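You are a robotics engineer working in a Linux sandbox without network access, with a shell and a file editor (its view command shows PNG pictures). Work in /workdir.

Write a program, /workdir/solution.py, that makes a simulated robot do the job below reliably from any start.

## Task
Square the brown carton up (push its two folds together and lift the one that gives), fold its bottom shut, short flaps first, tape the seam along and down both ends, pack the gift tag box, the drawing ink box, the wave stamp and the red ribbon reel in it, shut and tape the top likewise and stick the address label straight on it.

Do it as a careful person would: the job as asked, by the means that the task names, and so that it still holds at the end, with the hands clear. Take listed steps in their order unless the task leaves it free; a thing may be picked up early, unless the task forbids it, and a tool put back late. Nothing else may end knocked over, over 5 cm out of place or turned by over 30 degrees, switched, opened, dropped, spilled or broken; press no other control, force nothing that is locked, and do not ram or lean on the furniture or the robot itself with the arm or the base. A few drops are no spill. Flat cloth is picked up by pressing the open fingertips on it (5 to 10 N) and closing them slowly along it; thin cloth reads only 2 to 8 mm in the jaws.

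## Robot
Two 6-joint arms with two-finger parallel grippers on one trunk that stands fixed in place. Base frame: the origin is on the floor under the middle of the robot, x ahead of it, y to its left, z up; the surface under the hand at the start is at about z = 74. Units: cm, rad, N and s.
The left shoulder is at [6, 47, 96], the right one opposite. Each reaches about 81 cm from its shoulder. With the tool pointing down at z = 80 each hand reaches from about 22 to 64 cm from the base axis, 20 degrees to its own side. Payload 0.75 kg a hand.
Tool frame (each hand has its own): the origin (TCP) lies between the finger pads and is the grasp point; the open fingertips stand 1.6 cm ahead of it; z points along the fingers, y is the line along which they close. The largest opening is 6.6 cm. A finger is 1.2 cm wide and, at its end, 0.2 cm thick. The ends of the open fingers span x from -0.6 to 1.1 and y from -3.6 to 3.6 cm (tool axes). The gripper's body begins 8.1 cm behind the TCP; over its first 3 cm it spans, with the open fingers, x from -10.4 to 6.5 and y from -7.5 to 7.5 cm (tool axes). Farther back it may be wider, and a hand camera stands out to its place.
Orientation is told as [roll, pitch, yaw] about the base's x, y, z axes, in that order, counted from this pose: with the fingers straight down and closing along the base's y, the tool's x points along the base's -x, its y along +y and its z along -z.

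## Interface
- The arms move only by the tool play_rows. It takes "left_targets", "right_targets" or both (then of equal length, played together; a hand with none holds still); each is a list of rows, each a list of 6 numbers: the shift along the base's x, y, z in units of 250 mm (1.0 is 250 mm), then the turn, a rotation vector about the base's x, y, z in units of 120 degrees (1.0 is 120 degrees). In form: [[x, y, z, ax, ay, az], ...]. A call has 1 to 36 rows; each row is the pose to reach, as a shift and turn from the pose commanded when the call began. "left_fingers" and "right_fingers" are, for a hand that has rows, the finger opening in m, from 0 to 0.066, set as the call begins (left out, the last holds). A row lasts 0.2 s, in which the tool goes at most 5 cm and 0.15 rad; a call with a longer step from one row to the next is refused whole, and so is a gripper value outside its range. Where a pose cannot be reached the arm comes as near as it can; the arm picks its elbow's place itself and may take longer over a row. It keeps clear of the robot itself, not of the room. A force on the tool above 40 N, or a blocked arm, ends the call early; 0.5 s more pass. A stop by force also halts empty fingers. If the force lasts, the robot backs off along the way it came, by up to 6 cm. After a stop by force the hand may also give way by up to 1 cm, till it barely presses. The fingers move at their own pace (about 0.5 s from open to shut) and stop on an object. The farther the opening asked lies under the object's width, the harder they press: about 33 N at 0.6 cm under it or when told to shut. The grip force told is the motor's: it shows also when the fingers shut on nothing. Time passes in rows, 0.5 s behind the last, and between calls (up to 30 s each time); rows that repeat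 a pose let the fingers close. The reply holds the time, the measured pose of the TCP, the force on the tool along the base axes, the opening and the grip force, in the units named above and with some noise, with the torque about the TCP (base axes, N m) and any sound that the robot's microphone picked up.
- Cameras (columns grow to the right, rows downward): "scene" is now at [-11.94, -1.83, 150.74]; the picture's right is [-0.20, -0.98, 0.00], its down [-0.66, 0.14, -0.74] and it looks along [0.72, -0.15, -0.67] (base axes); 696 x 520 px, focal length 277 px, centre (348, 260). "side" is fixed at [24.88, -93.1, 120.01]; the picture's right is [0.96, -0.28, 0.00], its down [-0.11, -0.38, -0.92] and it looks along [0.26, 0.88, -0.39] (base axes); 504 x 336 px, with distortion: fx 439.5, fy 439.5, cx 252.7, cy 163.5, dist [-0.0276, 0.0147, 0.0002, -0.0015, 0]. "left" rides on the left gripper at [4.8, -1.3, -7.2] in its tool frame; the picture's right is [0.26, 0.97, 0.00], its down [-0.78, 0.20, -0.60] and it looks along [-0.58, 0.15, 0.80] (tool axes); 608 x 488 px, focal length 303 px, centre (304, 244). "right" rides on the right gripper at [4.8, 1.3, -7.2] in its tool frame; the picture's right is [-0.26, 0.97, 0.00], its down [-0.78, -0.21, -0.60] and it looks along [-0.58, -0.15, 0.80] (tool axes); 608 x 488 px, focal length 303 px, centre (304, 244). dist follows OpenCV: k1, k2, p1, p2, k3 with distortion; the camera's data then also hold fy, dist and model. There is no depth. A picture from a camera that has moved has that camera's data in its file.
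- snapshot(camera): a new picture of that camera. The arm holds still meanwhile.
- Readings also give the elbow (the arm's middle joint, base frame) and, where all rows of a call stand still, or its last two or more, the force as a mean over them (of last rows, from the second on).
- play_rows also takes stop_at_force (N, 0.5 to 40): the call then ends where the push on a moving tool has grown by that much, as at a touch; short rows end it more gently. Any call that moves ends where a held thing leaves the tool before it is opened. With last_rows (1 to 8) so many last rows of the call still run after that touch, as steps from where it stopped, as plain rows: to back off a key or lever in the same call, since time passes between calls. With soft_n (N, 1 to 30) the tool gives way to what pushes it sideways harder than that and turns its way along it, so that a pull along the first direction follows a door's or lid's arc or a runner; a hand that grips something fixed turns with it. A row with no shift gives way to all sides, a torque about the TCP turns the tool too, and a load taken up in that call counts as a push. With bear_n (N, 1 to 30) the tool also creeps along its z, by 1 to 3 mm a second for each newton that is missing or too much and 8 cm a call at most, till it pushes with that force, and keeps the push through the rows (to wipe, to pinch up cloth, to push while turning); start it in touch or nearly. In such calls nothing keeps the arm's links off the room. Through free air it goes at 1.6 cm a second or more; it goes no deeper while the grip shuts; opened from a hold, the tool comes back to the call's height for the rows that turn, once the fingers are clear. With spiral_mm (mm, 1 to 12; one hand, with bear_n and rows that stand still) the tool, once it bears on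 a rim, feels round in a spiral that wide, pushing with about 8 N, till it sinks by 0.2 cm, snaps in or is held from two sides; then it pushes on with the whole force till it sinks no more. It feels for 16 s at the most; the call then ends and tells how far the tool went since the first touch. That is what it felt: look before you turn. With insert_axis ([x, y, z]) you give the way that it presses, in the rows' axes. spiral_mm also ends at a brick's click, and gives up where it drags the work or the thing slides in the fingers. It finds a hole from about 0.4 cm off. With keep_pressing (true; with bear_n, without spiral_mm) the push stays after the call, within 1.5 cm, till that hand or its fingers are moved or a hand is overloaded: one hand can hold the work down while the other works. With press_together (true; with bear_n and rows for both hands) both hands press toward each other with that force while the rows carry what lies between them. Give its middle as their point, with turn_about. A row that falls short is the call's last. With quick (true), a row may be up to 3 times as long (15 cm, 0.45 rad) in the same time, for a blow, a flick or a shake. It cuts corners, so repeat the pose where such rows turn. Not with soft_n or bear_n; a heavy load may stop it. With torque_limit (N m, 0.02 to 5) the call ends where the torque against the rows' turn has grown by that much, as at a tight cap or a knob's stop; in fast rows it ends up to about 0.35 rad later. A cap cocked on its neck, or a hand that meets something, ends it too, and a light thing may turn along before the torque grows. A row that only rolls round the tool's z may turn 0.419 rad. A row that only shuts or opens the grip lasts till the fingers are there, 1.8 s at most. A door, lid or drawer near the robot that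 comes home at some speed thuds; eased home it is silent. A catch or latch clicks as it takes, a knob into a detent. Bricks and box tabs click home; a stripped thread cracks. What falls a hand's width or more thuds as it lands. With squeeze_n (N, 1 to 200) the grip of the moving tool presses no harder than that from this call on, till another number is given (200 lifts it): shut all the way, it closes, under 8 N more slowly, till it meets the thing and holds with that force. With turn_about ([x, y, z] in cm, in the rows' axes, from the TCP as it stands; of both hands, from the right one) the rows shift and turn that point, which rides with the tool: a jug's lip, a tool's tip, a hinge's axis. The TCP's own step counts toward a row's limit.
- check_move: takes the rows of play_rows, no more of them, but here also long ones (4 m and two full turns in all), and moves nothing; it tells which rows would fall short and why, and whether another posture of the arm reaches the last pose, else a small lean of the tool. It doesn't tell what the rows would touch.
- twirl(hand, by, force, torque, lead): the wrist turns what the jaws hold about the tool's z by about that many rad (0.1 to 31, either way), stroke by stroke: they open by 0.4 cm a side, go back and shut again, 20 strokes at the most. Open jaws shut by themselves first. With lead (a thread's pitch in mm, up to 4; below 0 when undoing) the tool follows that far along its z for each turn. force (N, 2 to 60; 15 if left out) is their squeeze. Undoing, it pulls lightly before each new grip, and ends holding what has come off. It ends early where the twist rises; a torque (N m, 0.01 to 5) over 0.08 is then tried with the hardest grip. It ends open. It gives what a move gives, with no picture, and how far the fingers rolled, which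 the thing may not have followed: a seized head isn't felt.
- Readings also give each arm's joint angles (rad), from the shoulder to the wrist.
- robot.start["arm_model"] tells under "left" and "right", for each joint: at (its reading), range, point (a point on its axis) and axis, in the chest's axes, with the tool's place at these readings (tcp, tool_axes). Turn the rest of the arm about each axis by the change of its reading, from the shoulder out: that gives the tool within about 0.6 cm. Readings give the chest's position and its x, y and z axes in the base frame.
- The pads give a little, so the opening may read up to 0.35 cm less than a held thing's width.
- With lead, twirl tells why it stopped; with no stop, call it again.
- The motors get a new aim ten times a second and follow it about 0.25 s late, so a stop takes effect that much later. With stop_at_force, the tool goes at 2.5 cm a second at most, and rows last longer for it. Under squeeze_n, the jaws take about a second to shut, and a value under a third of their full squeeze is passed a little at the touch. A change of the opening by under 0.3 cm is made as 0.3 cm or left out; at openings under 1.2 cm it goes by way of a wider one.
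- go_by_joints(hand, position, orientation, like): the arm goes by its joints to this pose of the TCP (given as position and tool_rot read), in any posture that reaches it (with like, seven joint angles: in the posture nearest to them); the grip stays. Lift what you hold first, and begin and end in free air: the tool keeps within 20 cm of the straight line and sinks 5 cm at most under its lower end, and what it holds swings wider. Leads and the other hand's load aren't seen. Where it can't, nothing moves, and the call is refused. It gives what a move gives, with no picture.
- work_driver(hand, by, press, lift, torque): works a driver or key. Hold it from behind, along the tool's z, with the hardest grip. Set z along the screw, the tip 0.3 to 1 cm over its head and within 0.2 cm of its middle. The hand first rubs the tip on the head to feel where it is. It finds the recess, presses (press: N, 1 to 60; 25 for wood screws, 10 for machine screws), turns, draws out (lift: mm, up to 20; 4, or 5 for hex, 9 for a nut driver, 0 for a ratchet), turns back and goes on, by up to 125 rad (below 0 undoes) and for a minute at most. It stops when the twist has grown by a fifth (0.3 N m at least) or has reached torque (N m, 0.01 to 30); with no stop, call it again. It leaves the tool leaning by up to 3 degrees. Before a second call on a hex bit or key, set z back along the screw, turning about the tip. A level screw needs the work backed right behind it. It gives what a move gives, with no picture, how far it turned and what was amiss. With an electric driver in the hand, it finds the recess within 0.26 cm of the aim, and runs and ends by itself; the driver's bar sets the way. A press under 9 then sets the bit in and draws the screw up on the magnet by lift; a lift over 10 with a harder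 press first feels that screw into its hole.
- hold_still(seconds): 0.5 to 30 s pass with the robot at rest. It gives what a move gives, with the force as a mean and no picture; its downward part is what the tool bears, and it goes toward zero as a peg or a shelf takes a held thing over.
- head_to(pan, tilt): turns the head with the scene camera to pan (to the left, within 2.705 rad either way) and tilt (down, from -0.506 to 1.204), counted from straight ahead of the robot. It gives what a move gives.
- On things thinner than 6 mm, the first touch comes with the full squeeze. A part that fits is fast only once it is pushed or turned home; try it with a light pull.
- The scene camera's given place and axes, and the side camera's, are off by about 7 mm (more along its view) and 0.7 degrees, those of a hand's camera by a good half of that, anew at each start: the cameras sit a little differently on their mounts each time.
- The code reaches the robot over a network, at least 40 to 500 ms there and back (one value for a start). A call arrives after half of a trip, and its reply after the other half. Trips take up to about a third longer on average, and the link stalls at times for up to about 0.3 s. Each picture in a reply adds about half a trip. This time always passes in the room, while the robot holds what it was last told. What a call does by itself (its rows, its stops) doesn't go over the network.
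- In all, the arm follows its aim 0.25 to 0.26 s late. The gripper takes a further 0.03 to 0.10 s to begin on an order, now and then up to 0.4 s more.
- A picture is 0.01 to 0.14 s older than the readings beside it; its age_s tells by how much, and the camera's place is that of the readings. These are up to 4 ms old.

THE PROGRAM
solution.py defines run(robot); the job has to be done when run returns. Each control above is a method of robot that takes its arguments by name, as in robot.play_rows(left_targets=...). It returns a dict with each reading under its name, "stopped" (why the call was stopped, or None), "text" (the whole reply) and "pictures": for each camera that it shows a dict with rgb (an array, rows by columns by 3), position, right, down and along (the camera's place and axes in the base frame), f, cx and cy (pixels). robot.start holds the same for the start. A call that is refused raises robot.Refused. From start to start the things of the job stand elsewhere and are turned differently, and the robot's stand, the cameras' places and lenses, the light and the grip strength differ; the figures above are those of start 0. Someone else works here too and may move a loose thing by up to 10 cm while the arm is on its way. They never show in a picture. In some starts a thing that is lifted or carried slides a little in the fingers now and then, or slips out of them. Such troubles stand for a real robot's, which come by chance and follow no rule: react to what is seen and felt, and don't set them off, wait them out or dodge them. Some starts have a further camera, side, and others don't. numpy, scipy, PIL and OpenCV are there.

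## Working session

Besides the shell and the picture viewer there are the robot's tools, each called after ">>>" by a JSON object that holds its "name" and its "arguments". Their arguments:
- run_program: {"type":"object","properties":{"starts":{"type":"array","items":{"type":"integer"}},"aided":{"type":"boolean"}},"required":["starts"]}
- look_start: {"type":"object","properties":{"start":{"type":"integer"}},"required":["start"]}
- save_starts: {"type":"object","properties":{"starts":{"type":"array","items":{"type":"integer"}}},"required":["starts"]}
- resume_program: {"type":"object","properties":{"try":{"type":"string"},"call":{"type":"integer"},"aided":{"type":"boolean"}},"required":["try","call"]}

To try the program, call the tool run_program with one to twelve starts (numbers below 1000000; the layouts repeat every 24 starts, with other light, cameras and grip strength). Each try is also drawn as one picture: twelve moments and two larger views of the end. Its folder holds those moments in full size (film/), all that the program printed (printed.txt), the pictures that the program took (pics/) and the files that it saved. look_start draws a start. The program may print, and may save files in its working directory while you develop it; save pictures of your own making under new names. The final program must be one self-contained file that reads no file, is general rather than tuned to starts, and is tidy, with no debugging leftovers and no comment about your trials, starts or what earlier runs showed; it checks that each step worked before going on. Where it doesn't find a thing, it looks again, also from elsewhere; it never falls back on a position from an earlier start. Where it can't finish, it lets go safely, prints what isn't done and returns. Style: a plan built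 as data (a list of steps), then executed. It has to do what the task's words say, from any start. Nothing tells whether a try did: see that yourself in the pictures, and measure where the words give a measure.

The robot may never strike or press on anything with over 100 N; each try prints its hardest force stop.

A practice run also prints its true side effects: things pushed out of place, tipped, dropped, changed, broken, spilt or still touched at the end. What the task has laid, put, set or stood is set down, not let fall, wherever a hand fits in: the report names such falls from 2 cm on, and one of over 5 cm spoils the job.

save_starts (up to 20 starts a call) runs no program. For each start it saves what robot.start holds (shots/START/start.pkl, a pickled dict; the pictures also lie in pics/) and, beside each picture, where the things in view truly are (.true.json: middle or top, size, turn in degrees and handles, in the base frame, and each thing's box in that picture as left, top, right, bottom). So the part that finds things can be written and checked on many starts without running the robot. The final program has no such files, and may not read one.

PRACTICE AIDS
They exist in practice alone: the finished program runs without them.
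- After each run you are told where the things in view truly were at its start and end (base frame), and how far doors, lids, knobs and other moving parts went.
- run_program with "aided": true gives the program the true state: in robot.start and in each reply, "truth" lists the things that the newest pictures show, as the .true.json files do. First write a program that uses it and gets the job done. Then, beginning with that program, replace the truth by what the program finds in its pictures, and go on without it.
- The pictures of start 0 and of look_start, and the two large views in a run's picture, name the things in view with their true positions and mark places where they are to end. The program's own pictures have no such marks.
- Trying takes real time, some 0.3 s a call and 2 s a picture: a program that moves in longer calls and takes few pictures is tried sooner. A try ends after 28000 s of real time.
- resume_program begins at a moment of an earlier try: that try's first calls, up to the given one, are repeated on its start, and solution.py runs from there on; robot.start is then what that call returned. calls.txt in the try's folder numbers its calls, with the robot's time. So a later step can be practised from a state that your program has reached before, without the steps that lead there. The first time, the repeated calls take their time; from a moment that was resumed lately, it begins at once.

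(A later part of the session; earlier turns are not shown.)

```bash
cd /workdir && cat src/g_carton.py
```

```text
# ---------------------------------------------------------------- squaring the carton

FLAT_Y, FLAT_HEADING = -16.5, 18.0
ASTRIDE = 3.0


def on_flat(tube, along, across, z=TABLE + 1.6):
    return placed(vec(along, across, 0), tube, z)


def lay_out_carton(job):
    """Slide the flat carton to where both hands reach its folds, pressing on it with the fingertips."""
    wanted = vec(max(42.5, job.edge + 8.5), FLAT_Y, FLAT_HEADING)
    for _ in range(7):
        job.park()
        tube = find_flat_carton(job.look())
        if tube is None:
            raise Trouble('the flat carton is not to be seen')
        job.tube = tube
        distance, turn = norm(tube[:2] - wanted[:2]), wanted[2] - tube[2]
        log('flat', tube); tc()
        if distance < 1.8 and abs(turn) < 6:
            return
        stages = [tube[:3] + (wanted - tube[:3]) * share for share in np.linspace(0, 1, 5)]
        spots = {'left': (-3, 6, -62, 42), 'right': (-3, -16, 45, 25)}
        ways = {hand: [tip_at(on_flat(stage, along, across), aim(heading, tilt)) for stage in stages]
                for hand, (along, across, heading, tilt) in spots.items()}
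        if job.left.posture_for(ways['left'])[0] < 0.05 or distance > 5:
            ways = {'right': [tip_at(on_flat(vec(*stage[:2], tube[2]), 0, -7), aim(45, 25)) for stage in stages]}
        slide(job, ways, 7)
    raise Trouble('the flat carton does not slide into place')


def touch_table(job, poses):
    """Stand each hand on the table at its pose, and correct its height by that."""
    for hand, height in job.feel(poses).items():
        ray = job.arms[hand].pose[0] - job.scene_eye
        job.arms[hand].seen_off(ray / ray[2] * (-height - 0.1))
    job.move(poses, speed=3, push=dict.fromkeys(poses, -UP * 2))


def fold_point(tube, angle):
    """The outside of the upper right fold when the side walls stand at this angle."""
    across = -LENGTH / 2 - WIDTH * cosd(angle) - np.interp(angle, (0, 90, 150), (0.3, 0.2, 0))
    return on_flat(tube, 0, across, TABLE + BOARD + WIDTH * sind(angle) + np.interp(angle, (2, 40, 90), (-0.1, 0.2, 0.35)))


def right_hand_at(tube, point, tilt, width):
    """The right hand leaning to the left, with its front fingertip at a point and the other one behind and below it."""
    front = level(tube[2] + 90) * cosd(tilt) + UP * sind(tilt)
    return tip_at(point - front * (width / 2 + 0.1), aim(tube[2] + 90, tilt, -90))


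def astride(tube, angle, back=0.0, above=0.0):
    """The right hand with one fingertip on the top wall and the other finger against the fold."""
    tilt = np.interp(angle, (90, 150), (42, 22))
    overlap = ASTRIDE * (cosd(tilt) + sind(tilt) / math.tan(math.radians(max(angle, 90 - tilt))))
    point = at_height(fold_point(tube, angle), TABLE + 2 * BOARD + WIDTH * sind(angle) + above)
    return right_hand_at(tube, point + level(tube[2] + 90) * (overlap - back), tilt, ASTRIDE)


def facing_fold(tube, angle, distance):
    """The open right hand with the fold midway between its fingertips, so far ahead of them."""
    axes = aim(tube[2] + 90, 42, -90)
    return tip_at(fold_point(tube, angle) - axes[:, 2] * distance, axes)


def left_stop(tube, tilt, back=0.0):
    """The left fingertips on the table at the lower left fold."""
    return tip_at(on_flat(tube, 0, LENGTH / 2 + 0.4 + back, TABLE + 0.1), aim(FLAT_HEADING - 100, tilt, -90))


def wall_angle(job, reach=4, turns=(0,)):
    """Find the carton lying on its side; returns how far its side walls stand open."""
    picture = job.look()
    fits = [locate(picture, tube_shape, vec(*job.tube[:3], angle, TABLE), reach, turns, (2, 2, 5, 12, 0)) for angle in (2, 18, 34, 55, 76, 94)]
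    fit = max(fits, key=lambda fit: fit.edges * fit.fill)
    fit = refine(picture, tube_shape, fit.values, (1, 1, 3, 8, 0), slack=1)
    log('tube', fit.values, fit.edges, fit.fill, fit.shown); tc()
    if not fit.good or fit.edges < 0.65:
        raise Trouble('the carton is not to be seen')
    job.tube = fit.values
    job.floor = max(LOW_FLOOR, TABLE + WIDTH * sind(min(job.tube[3], 90)) + 4)
    return job.tube[3]


def find_tube(job):
    job.park()
    return wall_angle(job, 13, range(-40, 41, 8))


def lift_fold(job):
    """Push the two folds of the flat carton together and lift the right one, till it stays somewhat open."""
    tube = job.tube
    leftward, stop = level(tube[2] + 90), left_stop(tube, 31)
    first = right_hand_at(tube, fold_point(tube, 2), 32, 1.3)
    first = shifted(first, UP * (TABLE + TIP * cosd(32) + 0.85 * sind(32) - first[0][2]))
    outside = {'left': left_stop(tube, 31, 1.7), 'right': shifted(first, -leftward * 1.7)}
    job.travel({'left': [shifted(outside['left'], UP * 4), stop, left_stop(tube, 43)],
                'right': [shifted(outside['right'], UP * 4)] + [astride(tube, angle) for angle in (10, 60, 110, 140)]},
               LOW_FLOOR, {'left': 0, 'right': 1.3})
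    job.align(*HANDS)
    touch_table(job, outside)
    job.move({'left': stop, 'right': first}, speed=2, hold=1, push={'left': -leftward * 3 - UP * 2, 'right': leftward * 3 - UP})
    job.stay(HANDS, 6, push={'left': -leftward * 17 - UP * 2, 'right': leftward * 17})
    job.floor = TABLE + WIDTH + 4
    for angle, force, speed in ((7, 17, 2), (14, 13, 2.5), (25, 11, 3), (40, 9, 4), (55, 7, 4), (68, 6, 4), (45, 2, 6)):
        push = unit(stop[0] - fold_point(tube, angle)) * force
        job.move({'left': stop, 'right': right_hand_at(tube, fold_point(tube, angle), 32, 1.3)}, speed=speed, hold=1,
                 push={'left': -at_height(push, 0) - UP * 2, 'right': push})
    job.move({'right': right_hand_at(tube, fold_point(tube, 20) - leftward * 2, 32, 1.3)}, speed=6, push={'right': NONE})
    job.move({'right': facing_fold(tube, 25, 7)}, fingers={'right': 5.5})
    if wall_angle(job) < 10:
        raise Trouble('the fold has not lifted')


def push_back(job):
    """Push the carton back to the right where it has crept away."""
    tube = job.tube
    way = [left_stop(tube, 45, back) for back in (2.5, FLAT_Y - tube[1])]
    job.travel({'left': [shifted(way[0], UP * 3)] + way}, job.floor, {'left': 0})
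    job.align('left')
    touch_table(job, {'left': way[0]})
    job.move({'left': way[1]}, speed=5, hold=1, push={'left': NONE})
    job.move({'left': shifted(left_stop(tube, 45, FLAT_Y - tube[1] + 4), UP * 3)}, speed=8)
    tube[:2] += level(tube[2] + 90)[:2] * (FLAT_Y - tube[1])


def straddle_fold(job):
    """Put the left hand at the lower left fold as a stop, and the right one astride the upper right fold."""
    tube = job.tube
    angle, stop = tube[3], left_stop(tube, 43)
    if job.left.goal[0][2] > TABLE + 4:
        job.travel({'left': [shifted(left_stop(tube, 43, 2.5), UP * 4), stop],
                    'right': [facing_fold(tube, angle, 5)] + [astride(tube, stage) for stage in (angle, 90, 140)]},
                   job.floor, {'left': 0, 'right': 5.5})
        job.align(*HANDS)
        touch_table(job, {'left': left_stop(tube, 43, 2.5)})
    else:
        job.move({'right': facing_fold(tube, angle, 4)}, speed=6)
        job.align('right')
    job.move({'left': stop, 'right': facing_fold(tube, angle, 1)}, speed=4, push={'left': -UP * 2})
    job.move({'right': facing_fold(tube, angle, -1.5)}, speed=4)
    job.move({'right': astride(tube, angle, 0.5)}, speed=3, fingers={'right': ASTRIDE})


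def push_open(job):
    """Push the side walls upright, then bear on the top so that the carton stays without the stop."""
    tube, arm = job.tube, job.right
    leftward, stop = level(tube[2] + 90), left_stop(tube, 43)

    def push_to(angle):
        force = np.interp(angle, (20, 60), (7, 5))
        job.move({'left': stop, 'right': astride(tube, angle)}, speed=4,
                 push={'left': -leftward * force - UP * 2, 'right': leftward * force - UP * np.interp(angle, (30, 86), (1, 8))})
        arms(f'{angle:.0f}')

    job.floor = TABLE + WIDTH + 4
    for angle in np.linspace(tube[3], 92, math.ceil(abs(92 - tube[3]) / 15) + 1):
        push_to(angle)
    seen = wall_angle(job)
    if seen < 70:
        raise Trouble('the side walls have not come up')
    if seen < 88:
        angle += 92 - seen
        push_to(angle)
    for _ in range(6):
        job.stay(HANDS, 3, push={'left': NONE, 'right': leftward * 5 - UP * 12})
        arms('bear', ['right'])
        if arm.force[2] > 17:
            break
        arm.trim = arm.trim - UP * np.clip((21 - arm.force[2]) / 15, 0.3, 0.8)
    job.move({'left': [shifted(stop, leftward + UP * 0.7), shifted(stop, leftward * 14 + UP * 12)]}, speed=12)
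    job.tube = tube
    arms('left off'); tc(snap=True)
    return angle


def bend(job, angle):
    """Bend the carton past square as far as it goes and let it spring back."""
    tube, arm = job.tube, job.right
    for stage in np.linspace(angle, 139, 6)[1:]:
        arm.trim = arm.trim * np.interp(stage, (110, 135), (1, 0.6))
        push = level(tube[2] + 90) * np.interp(stage, (90, 115), (5, 2)) - UP * np.interp(stage, (100, 135), (12, 9))
        job.move({'right': astride(tube, stage)}, speed=5, push={'right': push})
        arms(f'{stage:.0f}', ['right'])
    job.stay(['right'], 15)
    arms('over', ['right']); tc(snap=True)
    arm.trim = NONE
    job.move({'right': [astride(tube, 139 - 54 * share, 1.5 * share, 2 * share) for share in np.linspace(0.2, 1, 5)]},
             speed=7, push={'right': NONE}, fingers={'right': 5})
    job.move({'right': facing_fold(tube, 88, 7)}, fingers={'right': WIDEST})


def square_carton(job):
    for _ in range(7):
        angle = find_tube(job)
        if angle > 84:
            return
        if job.tube[1] > FLAT_Y + 9:
            push_back(job)
            continue
        if angle < 10:
            lift_fold(job)
        straddle_fold(job)
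        bend(job, push_open(job))
    raise Trouble('the carton does not stay square')


# ---------------------------------------------------------------- turning the carton

ON_FLAPS, ON_BOTTOM, HALF_HEIGHT = TABLE + 12.1, TABLE + 5.25, 5.25


@dataclass
class Box:
    """The standing carton; folds as in box_shape."""
    middle: np.ndarray
    heading: float
    skew: float = 0.0
    folds: np.ndarray = field(default_factory=lambda: np.zeros(4))

    @property
    def along(self):
        return level(self.heading)

    @property
    def across(self):
        return level(self.heading + 90)

    @property
    def top(self):
        return self.middle + UP * HALF_HEIGHT

    def hinge(self, flap):
        """The middle of an upper flap's hinge and the way out of the carton there."""
        sign, across = (1, -1)[flap % 2], level(self.heading + 90 - self.skew)
        if flap < 2:
            return self.middle + across * sign * (WIDTH + BOARD) / 2 + UP * LONG_HINGE, self.across * sign
        return self.middle + self.along * sign * (LENGTH + BOARD) / 2 + UP * SHORT_HINGE, np.cross(across, UP) * sign


def find_box(job, park=HANDS):
    box = job.box
    if park:
        job.park(*park)
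    picture, shape = job.look(), box_shape(box.middle[2])
    guess = vec(*box.middle[:2], box.heading, 0, *box.folds)
    guesses = [search(picture, shape, guess, 12, turns) for turns in ([0], range(-30, 31, 6))]
    guesses += [guesses[0] + np.eye(8)[2] * turn for turn in (-8, 8)]
    fits = [refine(picture, shape, start, (2, 2, 8, 8, 10, 10, 10, 10), slack=2) for start in guesses]
    fit = refine(picture, shape, max(fits, key=lambda fit: fit.edges * fit.fill).values, (1, 1, 5, 5, 8, 8, 8, 8), slack=1)
    log('box', fit.values, fit.edges, fit.fill, fit.shown); tc()
    if not fit.good:
        raise Trouble('the carton is not to be seen')
    job.box = Box(at_height(fit.values, box.middle[2]), fit.values[2], fit.values[3], fit.values[4:])
    job.floor = box.middle[2] + LONG_HINGE + FLAP * max(map(cosd, job.box.folds)) + 2.5
    return job.box


def work_spot(job, y):
    return vec(np.clip(job.edge + 9.5, 43.5, 44.5), y, 0)


def stand_up(job):
    """Take the carton by its end walls and turn it a quarter, so that its bottom flaps point up."""
    tube = job.tube
    heading = tube[2] + 90
    leftward = level(heading)
    middle = on_flat(tube, 0, -WIDTH / 2 * cosd(tube[3]), TABLE + BOARD + WIDTH / 2)

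    def hands(at, turn, clear=0.0):
        touch = at + about(leftward, turn) @ UP * 1.8
        return {'right': tip_at(touch - leftward * (10.6 + clear), aim(heading, 90, 90 + turn)),
                'left': tip_at(touch + leftward * (10.6 + clear), aim(heading + 180, 78))}

    high, end = at_height(middle, ON_FLAPS + 4.4), at_height(work_spot(job, -13), ON_FLAPS - 0.2)
    carry = [hands(high, turn) for turn in range(0, 91, 15)] + [hands(end + UP * 2.7, 90)]
    job.travel(each_hand([hands(middle + UP * 4, 0, 5), hands(middle, 0)] + carry), job.floor, {'left': 0, 'right': WIDEST})
    job.move(hands(middle, 0, 3), speed=8)
    job.align(*HANDS)
    job.move(hands(middle, 0, 0.3), speed=4)
    job.move(hands(middle, 0), hold=4, push={'right': leftward * 4.5, 'left': -leftward * 4.5})
    arms('squeezed'); tc(snap=True)
    job.move(each_hand(carry), speed=7)
    job.move(hands(end, 90), speed=4, hold=1)
    job.move(hands(end, 90, 1), hold=2, push=dict.fromkeys(HANDS, NONE))
    job.move(hands(end, 90, 5), speed=7)
    job.box, job.tube, job.floor = Box(at_height(end, ON_FLAPS), heading - 180), None, ON_FLAPS + 15
    find_box(job)


def each_hand(pairs):
    return {hand: [pair[hand] for pair in pairs] for hand in pairs[0]}


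def swing(job, spot, heading, flap):
    """Pinch a standing flap and slide the carton to a spot and a heading."""
    box = job.box
    (hinge, outward), fold = box.hinge(flap), box.folds[flap]
    rise = UP * cosd(fold) - outward * sind(fold)
    shift, turn = at_height(spot - box.middle, 0), heading - box.heading
    ways = [[(box.middle + shift * share + yawed(turn * share) @ (hinge - box.middle + rise * (FLAP - 2)),
              yawed(turn * share) @ aim(heading_of(outward), fold, roll)) for share in np.linspace(0, 1, 7)] for roll in (90, -90)]
    way = max(ways, key=lambda way: job.right.posture_for(way)[0])
    job.travel({'right': [shifted(way[0], rise * 5)] + way}, job.floor, {'right': 4.5})
    job.align('right')
    job.move({'right': way[0]}, speed=8)
    job.grip('right', 0, 4, squeeze_n=200)
    log('pinch', job.right.width)
    if not 0.05 < job.right.width < 0.8:
        raise Trouble('the flap is not in the fingers')
    job.move({'right': way[1:]}, speed=8, spin=0.5, hold=1)
    job.settle('right', within=0.5)
    job.grip('right', 3, 2)
    job.shift('right', yawed(turn) @ rise * 5)
    job.box = Box(box.middle + shift, heading, box.skew, box.folds)


def bring_box(job, y, heading, flap):
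    for slack in (1.5, 2.7, 3.2, 3.5):
        box = find_box(job)
        if norm((box.middle - work_spot(job, y))[:2]) < slack and abs(box.heading - heading) < 2.5 * slack:
            return
        swing(job, work_spot(job, y), heading, flap)
    raise Trouble('the carton does not come into place')


# ---------------------------------------------------------------- folding

def fold_pair(job, flaps, tilt, left_turn, force):
    """Fold two opposite flaps in at once, so that the carton stays where it is."""
    hinges = dict(zip(HANDS, map(job.box.hinge, flaps)))
    first = min(0, *job.box.folds[list(flaps)])

    def hands(angle, clear=0.4):
        radius = np.interp(angle, (60, 95), (5.3, 4.7))
        return {hand: tip_at(hinge + UP * (radius * cosd(angle) + clear * sind(angle)) - outward * (radius * sind(angle) - clear * cosd(angle)),
                             aim(heading_of(-outward) + left_turn * (hand == 'left'), tilt)) for hand, (hinge, outward) in hinges.items()}

    job.travel(each_hand([hands(first, 3), hands(45), hands(98)]), job.floor, {'right': WIDEST, 'left': 0 if left_turn else WIDEST})
    job.align(*HANDS)
    job.move(hands(first), speed=6)
    for angle in [*np.arange(75, first, -15)[::-1], 98]:
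        job.move(hands(angle), speed=4, hold=1,
                 push={hand: -(outward * cosd(angle) + UP * sind(angle)) * force for hand, (_, outward) in hinges.items()})
        for _ in range(3 * (angle < 90)):
            lags = [(arm.pose[0] - arm.goal[0]) @ hinges[hand][1] for hand, arm in job.arms.items()]
            if max(lags) < 0.5:
                break
            if sum(lags) > 3:
                job.move(hands(first, 3), speed=6, push=dict.fromkeys(HANDS, NONE))
                raise Trouble('the flaps do not give')
            for arm in job.arms.values():
                arm.trim = arm.trim + 0.9 * np.clip(arm.goal[0] - arm.pose[0], -1.5, 1.5)
            job.stay(HANDS, 2)
        for arm in job.arms.values():
            arm.trim = arm.trim * np.interp(angle, (30, 45, 60, 75), (1, 0.75, 0.5, 0))
    job.stay(HANDS, 12)
    arms('folded'); tc(snap=True)
    job.move(each_hand([hands(70, 1.5), hands(45, 2)]), speed=8, push=dict.fromkeys(HANDS, NONE))
    job.box.folds[list(flaps)] = 50


def crease(job, flap):
    """Straddle an end wall and pinch its half-folded flap far down, so that it springs back to level; False if it did not go."""
    box = job.box
    hinge, outward = box.hinge(flap)

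    def pose(width, height):
        return tip_at(hinge + box.across * 1.2 - outward * (width / 2 - max(0.3, width - 3.2)) + UP * height, aim(box.heading + 90, 8))

    job.travel({'right': [pose(4.5, 8), pose(4.5, -3.5)]}, job.floor, {'right': 4.5})
    job.align('right')
    job.move({'right': [pose(4.5, 4), pose(4.5, -3.5)]}, speed=6)
    for width, rows in ((3.4, 2), (2.1, 10)):
        job.move({'right': pose(width, -3.5)}, fingers={'right': width}, hold=rows, squeeze_n=14)
    arms('crease', ['right']); tc(snap=True)
    creased = job.right.width < 2.7 and job.right.pose[0][2] - job.right.goal[0][2] < 1.2
    job.move({'right': pose(4.5, -3.5)}, fingers={'right': 4.5}, hold=1)
    job.move({'right': pose(4.5, 6)}, speed=10)
    return creased


def crease_short_flaps(job):
    for flap in (2, 3):
        for _ in range(3):
            find_box(job)
            if crease(job, flap):
                job.box.folds[flap] = 88
                break
        else:
            raise Trouble('a short flap does not go down')


def fold_short_flaps(job):
    box = job.box
    if box.heading > 0:
        box.heading, box.folds = box.heading - 180, box.folds[[1, 0, 3, 2]]
    fold_pair(job, (3, 2), 58, 0, 2)
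    crease_short_flaps(job)


def fold_long_flaps(job):
    fold_pair(job, (0, 1), 52, 25, 5)
    if min(find_box(job).folds[:2]) < 35:
        raise Trouble('a long flap still stands')
```

```bash
cd /workdir && cat src/h_tape.py src/z_plan.py; cat dev/harness.py
```

```text
# ---------------------------------------------------------------- taping

ROLLER = vec(23.5, -3.2, 0)
# The roller's way, counted from the middle of the carton's top: (along, up, lean of the gun, push along, push up).
TAPE_ON = [(11.55, -5, 0, -10, 0), (11.55, -2.5, 5, -10, 0), (11.55, 0.3, 10, -10, 0), (11.2, 1.2, 15, -6, 0),
           (10.35, 1.2, 20, -3, -6), (8, 1.2, 22, -2, -7), (5.35, 1.2, 25, -2, -7)]
TAPE_ALONG = [(2, 1.2, 30, -2, -7), (-1.65, 1.2, 35, -2, -7), (-7.35, 1.2, 45, -2, -7), (-10.35, 1.2, 48, -2, -7),
              (-11.55, 0.85, 50, -1, -4), (-11.75, -0.3, 52, 0, -1), (-11.55, -0.5, 55, 9, 0), (-11.55, -2.5, 58, 9, 0),
              (-11.55, -6, 58, 9, 0)]
TAPE_OFF = [(-11.55, -6, 42, 9, 0), (-11.55, -6, 30, 9, 0), (-16.35, -5, 30, 0, 0)]


def gun_at(job, along, up, lean, across=0.0):
    """The tool pose that puts the gun's roller there."""
    box = job.box
    x, y = box.along * sind(lean) - UP * cosd(lean), box.along * cosd(lean) + UP * sind(lean)
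    axes = np.column_stack([x, y, np.cross(x, y)])
    roller = box.top + box.along * along + box.across * across + UP * up
    return roller + axes @ (job.gun_hold[0] - ROLLER), axes @ job.gun_hold[1]


def on_gun(job, points, hold=None):
    """Where points of the held gun are."""
    tcp, axes = hold or job.gun_hold
    return job.right.pose[0] + (points - tcp) @ axes @ job.right.pose[1].T


def sight_gun(job, trust):
    """See how the gun sits in the hand."""
    def hold(values):
        return job.gun_hold[0] + values[:3], exp_rot(np.radians(values[3:])) @ job.gun_hold[1]

    def shape(values):
        return [(names, on_gun(job, part, hold(values))) for names, part in GUN_PARTS]

    fit = refine(job.look(), shape, np.zeros(6), vec(0.4, 0.4, 0.4, 2, 5, 2) / trust, slack=2)
    if fit.good:
        job.gun_hold = hold(fit.values)
    tg(fit)
    return fit.good


def roll_tape(job, stages, watch):
    """Lead the roller along its way and keep it in the middle."""
    box, arm = job.box, job.right
    for along, up, lean, push_along, push_up in stages:
        job.move({'right': gun_at(job, along, up, lean)}, speed=3.5, spin=0.3,
                 push={'right': box.along * push_along + UP * (push_up + GUN_WEIGHT)})
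        if watch:
            sight_gun(job, 3)
            arm.trim = arm.trim - box.across * 0.7 * np.clip((on_gun(job, ROLLER) - box.top) @ box.across, -1, 1)
        else:
            job.look(); tg()


def hold_flaps(job):
    """Press both long flaps down with the open left hand."""
    box = job.box
    pose = tip_at(box.top - box.along * 4, aim(box.heading - 28, 45))
    job.travel({'left': [shifted(pose, UP * 7), pose]}, job.floor, {'left': WIDEST})
    job.align('left')
    job.move({'left': shifted(pose, UP * 1.5)}, speed=5)
    if job.press({'left': pose}, 9)['left'] > 1.3:
        raise Trouble('the flaps do not lie flat')
    box.folds[:] = 90
    find_box(job, park=())


def hold_beside_seam(job):
    box = job.box
    pose = tip_at(box.top + box.across * 5.6, aim(box.heading - 65, 55))
    job.shift('left', UP * 3, speed=8, push={'left': NONE})
    job.move({'left': shifted(pose, UP * 3)}, fingers={'left': 0})
    job.settle('left')
    job.press({'left': pose}, 10)


def tape_seam(job):
    find_box(job)
    take_gun(job)
    way = [gun_at(job, 13.5, 0, 10, -16), gun_at(job, 13.5, 2, 12)] + [gun_at(job, *stage[:3]) for stage in TAPE_ON + TAPE_ALONG + TAPE_OFF]
    job.travel({'right': way}, LOW_FLOOR, push={'right': UP * GUN_WEIGHT})
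    hold_flaps(job)
    for trust in (1, 2):
        job.move({'right': gun_at(job, 13.5, 2, 12)}, speed=10)
        job.settle('right')
        if not sight_gun(job, trust):
            raise Trouble('the tape gun is not to be seen in the hand')
    job.move({'right': gun_at(job, 13.5, -5, 0)}, speed=8)
    job.settle('right')
    roll_tape(job, TAPE_ON, True)
    hold_beside_seam(job)
    roll_tape(job, TAPE_ALONG, True)
    job.heard = []
    roll_tape(job, TAPE_OFF, False)
    job.shift('right', UP * 12, speed=10)
    if 'snap' not in job.heard:
        raise Trouble('the tape is not cut')
    job.shift('left', UP * 3, speed=8, push={'left': NONE})
    job.park('left')


# ---------------------------------------------------------------- turning the carton over

def by_sides(middle, heading, turn, clear=0.0):
    """Both hands at the long walls of a carton that is turned so far from standing on its flaps."""
    leftward = level(heading + 90)
    askew = np.interp(heading, (-29, -8), (1, 0))
    touch, half = middle - about(leftward, -turn) @ UP * 2, WIDTH / 2 + BOARD + clear
    return {'right': tip_at(touch - leftward * half, aim(heading + 90, 90, 180 - turn) @ rot_y(math.radians(-12 * cosd(turn)))),
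            'left': tip_at(touch + leftward * half, aim(heading - 90 + 25 * askew, 78 - 14 * askew))}


def squeeze(heading, force=4.0):
    return {'right': level(heading + 90) * force, 'left': -level(heading + 90) * force}


def take_sides(job, turn, onward):
    box = job.box
    job.travel(each_hand([by_sides(box.middle + UP * 5, box.heading, turn, 5), by_sides(box.middle, box.heading, turn)] + onward),
               job.floor, {'left': 0, 'right': WIDEST})
    job.move(by_sides(box.middle, box.heading, turn, 3), speed=8)
    job.align(*HANDS)
    job.move(by_sides(box.middle, box.heading, turn, 0.3), speed=4)
    job.move(by_sides(box.middle, box.heading, turn), hold=4, push=squeeze(box.heading))
    arms('squeezed')


def leave_sides(job, turn):
    box = job.box
    job.move(by_sides(box.middle, box.heading, turn, 1), hold=2, push=dict.fromkeys(HANDS, NONE))
    job.move(by_sides(box.middle + UP * 3, box.heading, turn, 5), speed=8)


def slide_box(job, y, heading):
    """Slide the taped carton between both hands."""
    for _ in range(4):
        box = find_box(job)
        shift, turn = at_height(work_spot(job, y) - box.middle, 0), heading - box.heading
        if norm(shift) < 2.5 and abs(turn) < 7:
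            return
        over = 180 * (box.middle[2] < ON_FLAPS - 1)
        stages = [(box.middle + shift * share, box.heading + turn * share) for share in (1 / 3, 2 / 3, 1)]
        take_sides(job, over, [by_sides(*stage, over) for stage in stages])
        for stage in stages:
            job.move(by_sides(*stage, over), speed=6, push=squeeze(stage[1]))
        box.middle, box.heading = stages[-1]
        leave_sides(job, over)
    raise Trouble('the carton does not come into place')


def turn_over(job):
    """Lift the carton between both hands and turn it onto its taped bottom."""
    box = job.box
    high, low = at_height(box.middle, ON_FLAPS + 5), at_height(box.middle, ON_BOTTOM)
    carry = [by_sides(high, box.heading, turn) for turn in range(0, 181, 15)] + [by_sides(low + UP * 2.7, box.heading, 180)]
    take_sides(job, 0, carry)
    job.move(each_hand(carry[:7]), speed=7); tc('half', True)
    job.move(each_hand(carry[7:]), speed=7); tc('over', True)
    job.move(by_sides(low - UP * 0.2, box.heading, 180), speed=4, hold=1)
    job.box, job.floor = Box(low, box.heading, -box.skew), ON_BOTTOM + 15
    leave_sides(job, 180)
    find_box(job)


# ---------------------------------------------------------------- packing

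def spread_flaps(job):
    """Bend the long flaps outward, out of the hand's way."""
    for _ in range(3):
        box = find_box(job)
        if max(box.folds[:2]) < -15:
            return
        outward = {'left': box.across, 'right': -box.across}

        def hands(out, up):
            return {hand: tip_at(box.middle + outward[hand] * ((WIDTH + BOARD) / 2 + out) + UP * (LONG_HINGE + up),
                                 aim(heading_of(-outward[hand]) + 25 * (hand == 'left'), 40)) for hand in HANDS}

        way = [hands(*stage) for stage in ((-2.7, 5.2), (0, 5.2), (2.5, 4.5), (4, 3.3), (4.6, 2.3))]
        job.travel(each_hand([hands(-2.7, 10.5)] + way), job.floor, {'left': 0, 'right': 5})
        job.align(*HANDS)
        job.move(way[0], speed=6)
        job.move(each_hand(way[1:]), speed=4, hold=4, push={hand: outward[hand] * 3 - UP * 2 for hand in HANDS})
        arms('spread'); tc('', True)
        job.move(hands(1, 11), push=dict.fromkeys(HANDS, NONE))
    raise Trouble('the long flaps do not stay spread')


def pack(job, goods, along, across, slant, beyond):
    """Set a thing down in the carton.  slant: how far the hand leans toward the end where the thing goes."""
    box, arm = find_box(job), job.right
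    while not pick(job, 'right', goods, (22,), beyond):
        rake(job, goods)
    axes = about(box.across, -slant) @ aim(heading_of(box.across * across), 22)
    foot = TABLE + 2 * BOARD - (arm.load @ axes[2]).min()

    def pose(share, z):
        return at_height(box.middle, z) + box.along * along * share + box.across * across, axes

    job.travel({'right': [pose(0.7, box.top[2] + 11), pose(1, foot)]}, job.floor)
    job.align('right')
    job.move({'right': pose(0.7, foot + 5)}, speed=8)
    job.settle('right')
    job.move({'right': pose(1, foot + 3.5)}, speed=5)
    check_hold(job, 'right')
    job.lower('right', pose(1, foot - 0.5))
    arms('in', ['right']); job.look('right'); log('   before', ti(goods.name))
    arm.load, job.held['right'] = None, None
    del job.places[goods]
    job.grip('right', min(WIDEST, arm.width + 1.2), 3)
    job.move({'right': [pose(1, arm.goal[0][2] + 2), pose(0.7, arm.goal[0][2] + 5), pose(0.7, box.top[2] + 10)]}, speed=8)
    job.look('right'); log('   after', ti(goods.name))


# ---------------------------------------------------------------- the label

def sheet_shape(values):
    """The label in the air.  Parameters: the middle of its near edge, then its heading, slope and bank."""
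    axes = Rotation.from_euler('ZYX', values[3:], degrees=True).as_matrix()
    return [('white', values[:3] + cuboid((0, 11.4), (-3.8, 3.8), (0,)) @ axes.T)]


def label_over(box, above, ahead):
    return tip_at(box.top + box.across * 2.5 + box.along * (ahead - 4.3) + UP * above, aim(box.heading, 70, -90))


def take_label(job):
    """Pinch the label's free edge and draw it off the feeder."""
    arm = job.left
    edge, heading = at_height(job.label, LABEL_HEIGHT) - level(job.label[2]) * 5.7, job.label[2]

    def pose(back, above):
        return edge - level(heading) * (0.2 + back) + UP * (0.2 + above), aim(heading, 70, -90)

    job.travel({'left': [pose(6, 2), pose(0, 0), pose(11, 14), label_over(job.box, 10, 1.5)]}, job.floor, {'left': 3})
    for back, above, slack in ((6, 2, 2.5), (3, 0.8, 1)):
        job.move({'left': pose(back, above)}, speed=6)
        job.settle('left')
        fit = refine(job.look('left'), sheet_shape, vec(*edge, heading, 0, 0), (2, 2, 1, 6, 4, 4), slack=slack, on_dark=True)
        log('label', fit.values - vec(*edge, heading, 0, 0), fit.edges, fit.fill, fit.shown, ti('address label'))
        if not fit.good:
            raise Trouble('the label is not to be seen from the hand')
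        edge, heading = fit.values[:3], fit.values[3]
    job.move({'left': pose(0, 0)}, speed=4)
    job.settle('left', within=0.15)
    job.grip('left', 0, 5, squeeze_n=200)
    log('width', arm.width)
    if arm.width > 0.25:
        job.grip('left', 3)
        job.move({'left': pose(6, 2)}, speed=6)
        raise Trouble('more than the label is in the fingers')
    job.move({'left': [pose(3, 0), pose(7, 1), pose(11, 6), pose(11, 14)]}, speed=6)
    job.look(); log('up', ti('address label'))


def stick_label(job):
    box = job.box

    def dab(along, across):
        return tip_at(box.top + box.across * (2.5 + across) + box.along * along, aim(box.heading + 70, 18))

    job.move({'left': label_over(box, 10, 1.5)}, speed=10)
    job.settle('left')
    job.look(); job.look('left'); log('over', ti('address label'))
    job.move({'left': [label_over(box, *stage) for stage in ((6, 1.5), (4.5, 1), (3, 0.5), (1.5, 0.1), (0.6, 0))]}, speed=4, hold=1)
    job.travel({'right': [shifted(dab(2, 0), UP * 3), dab(2, 0)]}, job.floor + 3, {'right': 0})
    job.press({'right': dab(2, 0)}, 6)
    job.grip('left', 1.2)
    job.move({'left': [label_over(box, *stage) for stage in ((1, -2), (1.5, -6), (9, -8))]}, speed=4)
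    for spot in ((-2, 0), (-4.8, 2), (-4.8, -2), (4.5, -2), (4.5, 2)):
        job.shift('right', UP * 1.5, speed=6, push={'right': NONE})
        job.move({'right': shifted(dab(*spot), UP * 1.5)}, speed=8)
        job.move({'right': dab(*spot)}, speed=4, hold=2, push={'right': -UP * 6})
    job.shift('right', UP * 3, speed=6, push={'right': NONE})
    job.park()
    job.look(); log('end', ti('address label')); tc()


# ---------------------------------------------------------------- the plan

PLAN = [
    ('sight the cameras', sight_cameras),
    ('find the things', survey),
    ('move the tape gun aside', park_gun),
    ('move the near goods aside', move_aside, ('right',)),
    ('lay the flat carton out', lay_out_carton),
    ('move the other goods aside', move_aside, HANDS),
    ('square the carton up', square_carton),
    ('stand it on its top flaps', stand_up),
    ('turn its ends to the hands', bring_box, -14.5, -70, 1),
    ('fold the short bottom flaps', fold_short_flaps),
    ('turn its sides to the hands', bring_box, -9, -29, 1),
    ('fold the long bottom flaps', fold_long_flaps),
    ('tape the bottom', tape_seam),
    ('lay the tape gun aside', park_gun),
    ('slide the carton between the hands', slide_box, -15, -3),
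    ('turn it over', turn_over),
    ('spread its long flaps', spread_flaps),
    ('pack the gift tag box', pack, GIFT, 4.7, 2.8, 25, 2),
    ('pack the drawing ink box', pack, INK, 0, -3.2, 0, 0),
    ('pack the wave stamp', pack, STAMP, -4, 2.8, -22, 0),
    ('pack the red ribbon reel', pack, REEL, 0, 2.8, 0, 0),
    ('turn its ends to the hands again', bring_box, -14.5, 110, 3),
    ('fold the short top flaps', fold_short_flaps),
    ('turn its sides to the hands again', bring_box, -9, -29, 1),
    ('fold the long top flaps', fold_long_flaps),
    ('tape the top', tape_seam),
    ('put the tape gun back', return_gun),
    ('slide the carton away from the label feeder', slide_box, -17, -29),
    ('take the address label', take_label),
    ('stick the address label on', stick_label),
]


def recover(job):
    for arm in job.arms.values():
        if arm.load is None:
            job.grip(arm.name, min(WIDEST, arm.width + 1.5))
    job.lift(HANDS, job.floor)


def execute(job, plan):
    for number, (what, act, *arguments) in enumerate(plan):
        for _ in range(2):
            try:
                act(job, *arguments)
                break
            except (Trouble, job.robot.Refused):
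                recover(job)
        else:
            print('Not done:', what)
            return


def run(robot):
    execute(Job(robot), PLAN)


# ================= DEV HARNESS =================
import glob, pickle, os, traceback
np.set_printoptions(precision=1, suppress=True, linewidth=170)
STOP = None; FROM = None; EXTRA = None; QUIET = True
def freeze(o):
    if isinstance(o, Goods): return ('#goods', o.name)
    if isinstance(o, dict): return ('#dict', [(freeze(k), freeze(v)) for k, v in o.items()])
    if isinstance(o, (list, tuple, set)): return ('#' + type(o).__name__, [freeze(v) for v in o])
    if type(o).__name__ in globals() and hasattr(o, '__dict__'): return ('#obj', type(o).__name__, freeze(o.__dict__))
    return o
def thaw(o):
    if not isinstance(o, tuple): return o
    if o[0] == '#goods': return next(g for g in globals().values() if isinstance(g, Goods) and g.name == o[1])
    if o[0] == '#dict': return {thaw(k): thaw(v) for k, v in o[1]}
    if o[0] == '#obj':
        x = object.__new__(globals()[o[1]]); x.__dict__.update(thaw(o[2])); return x
    return {'#list': list, '#tuple': tuple, '#set': set}[o[0]](thaw(v) for v in o[1])
class Spy:
    def __init__(s, robot):
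        s.r = robot; s.start = robot.start; s.Refused = robot.Refused; s.n = 0; s.t = robot.start['t']; s.pics = 0
        s.truth = {t['name']: t for t in robot.start.get('truth', [])}; s.fresh = {}; s.shots = []; s.job = None; s.step = ''; s.pending = None
    def __getattr__(s, name):
        def call(**k):
            if s.pending:
                n, st, hs = s.pending; s.pending = None
                open('trace.txt', 'a').write(re.sub(r' +', ' ', f'{n} {s.t:.0f} ' + '>'.join(st[-3:]) + ''.join(f' {h[0].upper()} {a.goal[0]} d{a.pose[0] - a.goal[0]} F{np.round(a.force)} w{a.width}' for h in hs for a in [s.job.arms[h]])).replace('[ ', '[').replace('. ', ' ').replace('.]', ']') + '\n')
            r = getattr(s.r, name)(**k); s.n += 1; s.t = r.get('t', s.t)
            if name == 'play_rows':
                s.pending = (s.n, [f.name for f in traceback.extract_stack()[:-1] if f.name not in ('go', 'run', 'execute', '<module>', '_run_code', '_run_module_as_main', 'play', '_play_till_stop', 'call')], [h for h in HANDS if h + '_targets' in k])
            if r.get('stopped'): log('STOP', r['stopped'][:80])
            if r.get('heard') and 'rip' not in r['heard'] or 'snap' in str(r.get('heard')): log('heard', r['heard'])
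            if name == 'snapshot':
                s.pics += 1; s.fresh = {t['name']: t for t in r.get('truth', [])}; s.truth.update(s.fresh)
                raw = {a: b for a, b in r['pictures'][k['camera']].items() if a != 'rgb'}
                s.shots.append(dict(n=s.n, t=s.t, step=s.step, camera=k['camera'], raw=raw, truth=s.fresh, job=state(s.job)))
                pickle.dump(s.shots, open('shots.pkl', 'wb'))
            return r
        return call
def state(job): return freeze({k: v for k, v in job.__dict__.items() if k != 'robot'})
def log(*a):
    t = ' '.join([f'{SPY.t:.0f}'] + [str(np.round(x, 1) if isinstance(x, (float, np.ndarray)) else x) for x in a])
    t = re.sub(r' +', ' ', t).replace('[ ', '[').replace(' ]', ']')
    open('log.txt', 'a').write(t + '\n')
    if not QUIET or 'TROUBLE' in t: print(t)
def true_carton(T=None):
    T = {k[13:]: v for k, v in (SPY.fresh if T is None else T).items() if k.startswith('brown carton')}
    a = [T[k]['now'] for k in ('left wall', 'right wall') if k in T] + [180 - T[k]['now'] for k in ('back wall',) if k in T]
    th = math.radians(a[0]) if a else math.pi / 2
    e = vec(math.cos(th), -math.sin(th), 0); n = vec(math.sin(th), math.cos(th), 0)
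    mid = {'front': -7 * e + vec(0, .175, 0), 'back': 7 * e - vec(0, .175, 0), 'left': vec(-10, 0, 0) - .175 * n, 'right': vec(10, 0, 0) + .175 * n}
    P = []
    for k, t in T.items():
        w = k.split()
        if k == '': P.append((mid['front'], t['centre']))
        elif k.endswith('wall'): P.append((mid[w[0]], t['centre']))
        elif k.endswith('flap'): P.append((mid[w[0]] + UP * (5.07 if w[0] in ('front', 'back') else 4.68) * (1 if w[1] == 'top' else -1), t['pivot']))
    if len(P) < 3: return None
    A = np.array([p[0] for p in P]); B = np.array([p[1] for p in P], float)
    K = Rotation.align_vectors(B - B.mean(0), A - A.mean(0))[0].as_matrix(); c = B.mean(0) - K @ A.mean(0)
    return c, K, math.degrees(th), {''.join(x[0] for x in k.split()[:2]): round(t['now']) for k, t in sorted(T.items()) if k.endswith('flap')}
def tc(tag='', snap=False):
    if snap: SPY.snapshot(camera='scene')
    r = true_carton()
    if r: log(tag, 'TRUE c', r[0], 'ex', round(heading_of(r[1][:, 0]), 1), 'ez', str(np.round(r[1][:, 2], 2).tolist()), 'th', round(r[2]), ' '.join(f'{k}{v}' for k, v in r[3].items() if abs(v) > 4))
def ti(name):
    t = SPY.fresh.get(name)
    return (vec(*t['centre']), t['yaw'], t.get('tilt')) if t else None
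def true_gun(T, near):
    t = T.get('blue tape gun')
    if not t: return None
    H = vec(*t['handles'][0]); d = vec(*t['centre']) - H
    def res(x):
        G = exp_rot(x)
        return [*(G @ vec(9.37, 1.8, 0) - d) * 5, math.degrees(math.acos(np.clip(G[2, 2], -1, 1))) - t['tilt'], wrap(heading_of(G[:, 0]) - t['yaw']) * math.hypot(G[0, 0], G[1, 0]) * .5]
    return H, exp_rot(least_squares(res, log_rot(near)).x)
def tg(fit=None):
    job = SPY.job; box = job.box; G = job.right.pose[1] @ job.gun_hold[1].T; t = true_gun(SPY.fresh, G); c = true_carton(); B = np.array([box.along, box.across, UP])
    o = ['gun est', B @ (on_gun(job, ROLLER) - box.top), 'bank', round(math.degrees(G[2, 2]))]
    if t and c:
        ex = c[1][:, 0] * np.sign(c[1][:, 0] @ box.along); B = np.array([ex, np.cross(UP, ex), UP])
        o += ['TRUE', B @ (t[0] + t[1] @ ROLLER - c[0] - UP * 5.25), 'bank', round(math.degrees(t[1][2, 2])), 'yaw', round(math.degrees(t[1][:, 2] @ ex)), 'lean', round(math.degrees(math.atan2(t[1][:, 0] @ ex, -t[1][2, 0])))]
    log(*o, 'F', np.round(B @ job.right.force), *(['fit', fit.values, fit.edges, fit.fill] if fit else []))
def arms(tag='', hands=HANDS):
    log(tag, *[x for h in hands for a in [SPY.job.arms[h]] for x in (h[0].upper(), a.pose[0], 'd', a.pose[0] - a.goal[0], 'F', np.round(a.force), 'w', a.width)])
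def run(robot):
    global SPY
    SPY = Spy(robot); job = SPY.job = Job(SPY); first = 0; saved = []
    if robot.start['t'] > 0:
        for f in sorted(glob.glob('/workdir/runs/*/steps.pkl'), reverse=True):
            hit = [e for e in pickle.load(open(f, 'rb')) if -6 < e['t'] - SPY.t < 0.06 and all(norm(e['p'][h] - thaw(e['job'])['arms'][h].offset - job.arms[h].pose[0]) < 0.2 for h in HANDS)]
            if hit:
                e = hit[-1]
                if FROM: e = ([x for x in hit if x['next'] == FROM] or hit)[0]
                job.__dict__.update(thaw(e['job'])); job.left, job.right = job.arms['left'], job.arms['right']; SPY.n = e['n']
                name = FROM or e['next']; first = [p[0] for p in PLAN].index(name) if name else len(PLAN); print('resumed', f[14:17], name); break
        else: print('NO STATE'); return
    def wrapped(i, what, act):
        def go(job, *a):
            SPY.step = what
            try: act(job, *a)
            except (Trouble, robot.Refused) as e:
                log('TROUBLE in', what, ':', str(e)[:150], [f.name + ':' + str(f.lineno) for f in traceback.extract_tb(e.__traceback__)[1:4]]); raise
            saved.append(dict(t=SPY.t, n=SPY.n, p={h: job.arms[h].pose[0] for h in HANDS}, job=state(job), next=PLAN[i + 1][0] if i + 1 < len(PLAN) else None))
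            pickle.dump(saved, open('steps.pkl', 'wb')); log(f'#{SPY.n} {what}')
        return go
    last = [p[0] for p in PLAN].index(STOP) + 1 if STOP else len(PLAN)
    execute(job, [(p[0], wrapped(i, p[0], p[1]), *p[2:]) for i, p in enumerate(PLAN)][first:last])
    if EXTRA: EXTRA(job)
    print('pictures', SPY.pics, 'last step:', SPY.step, SPY.n)
```

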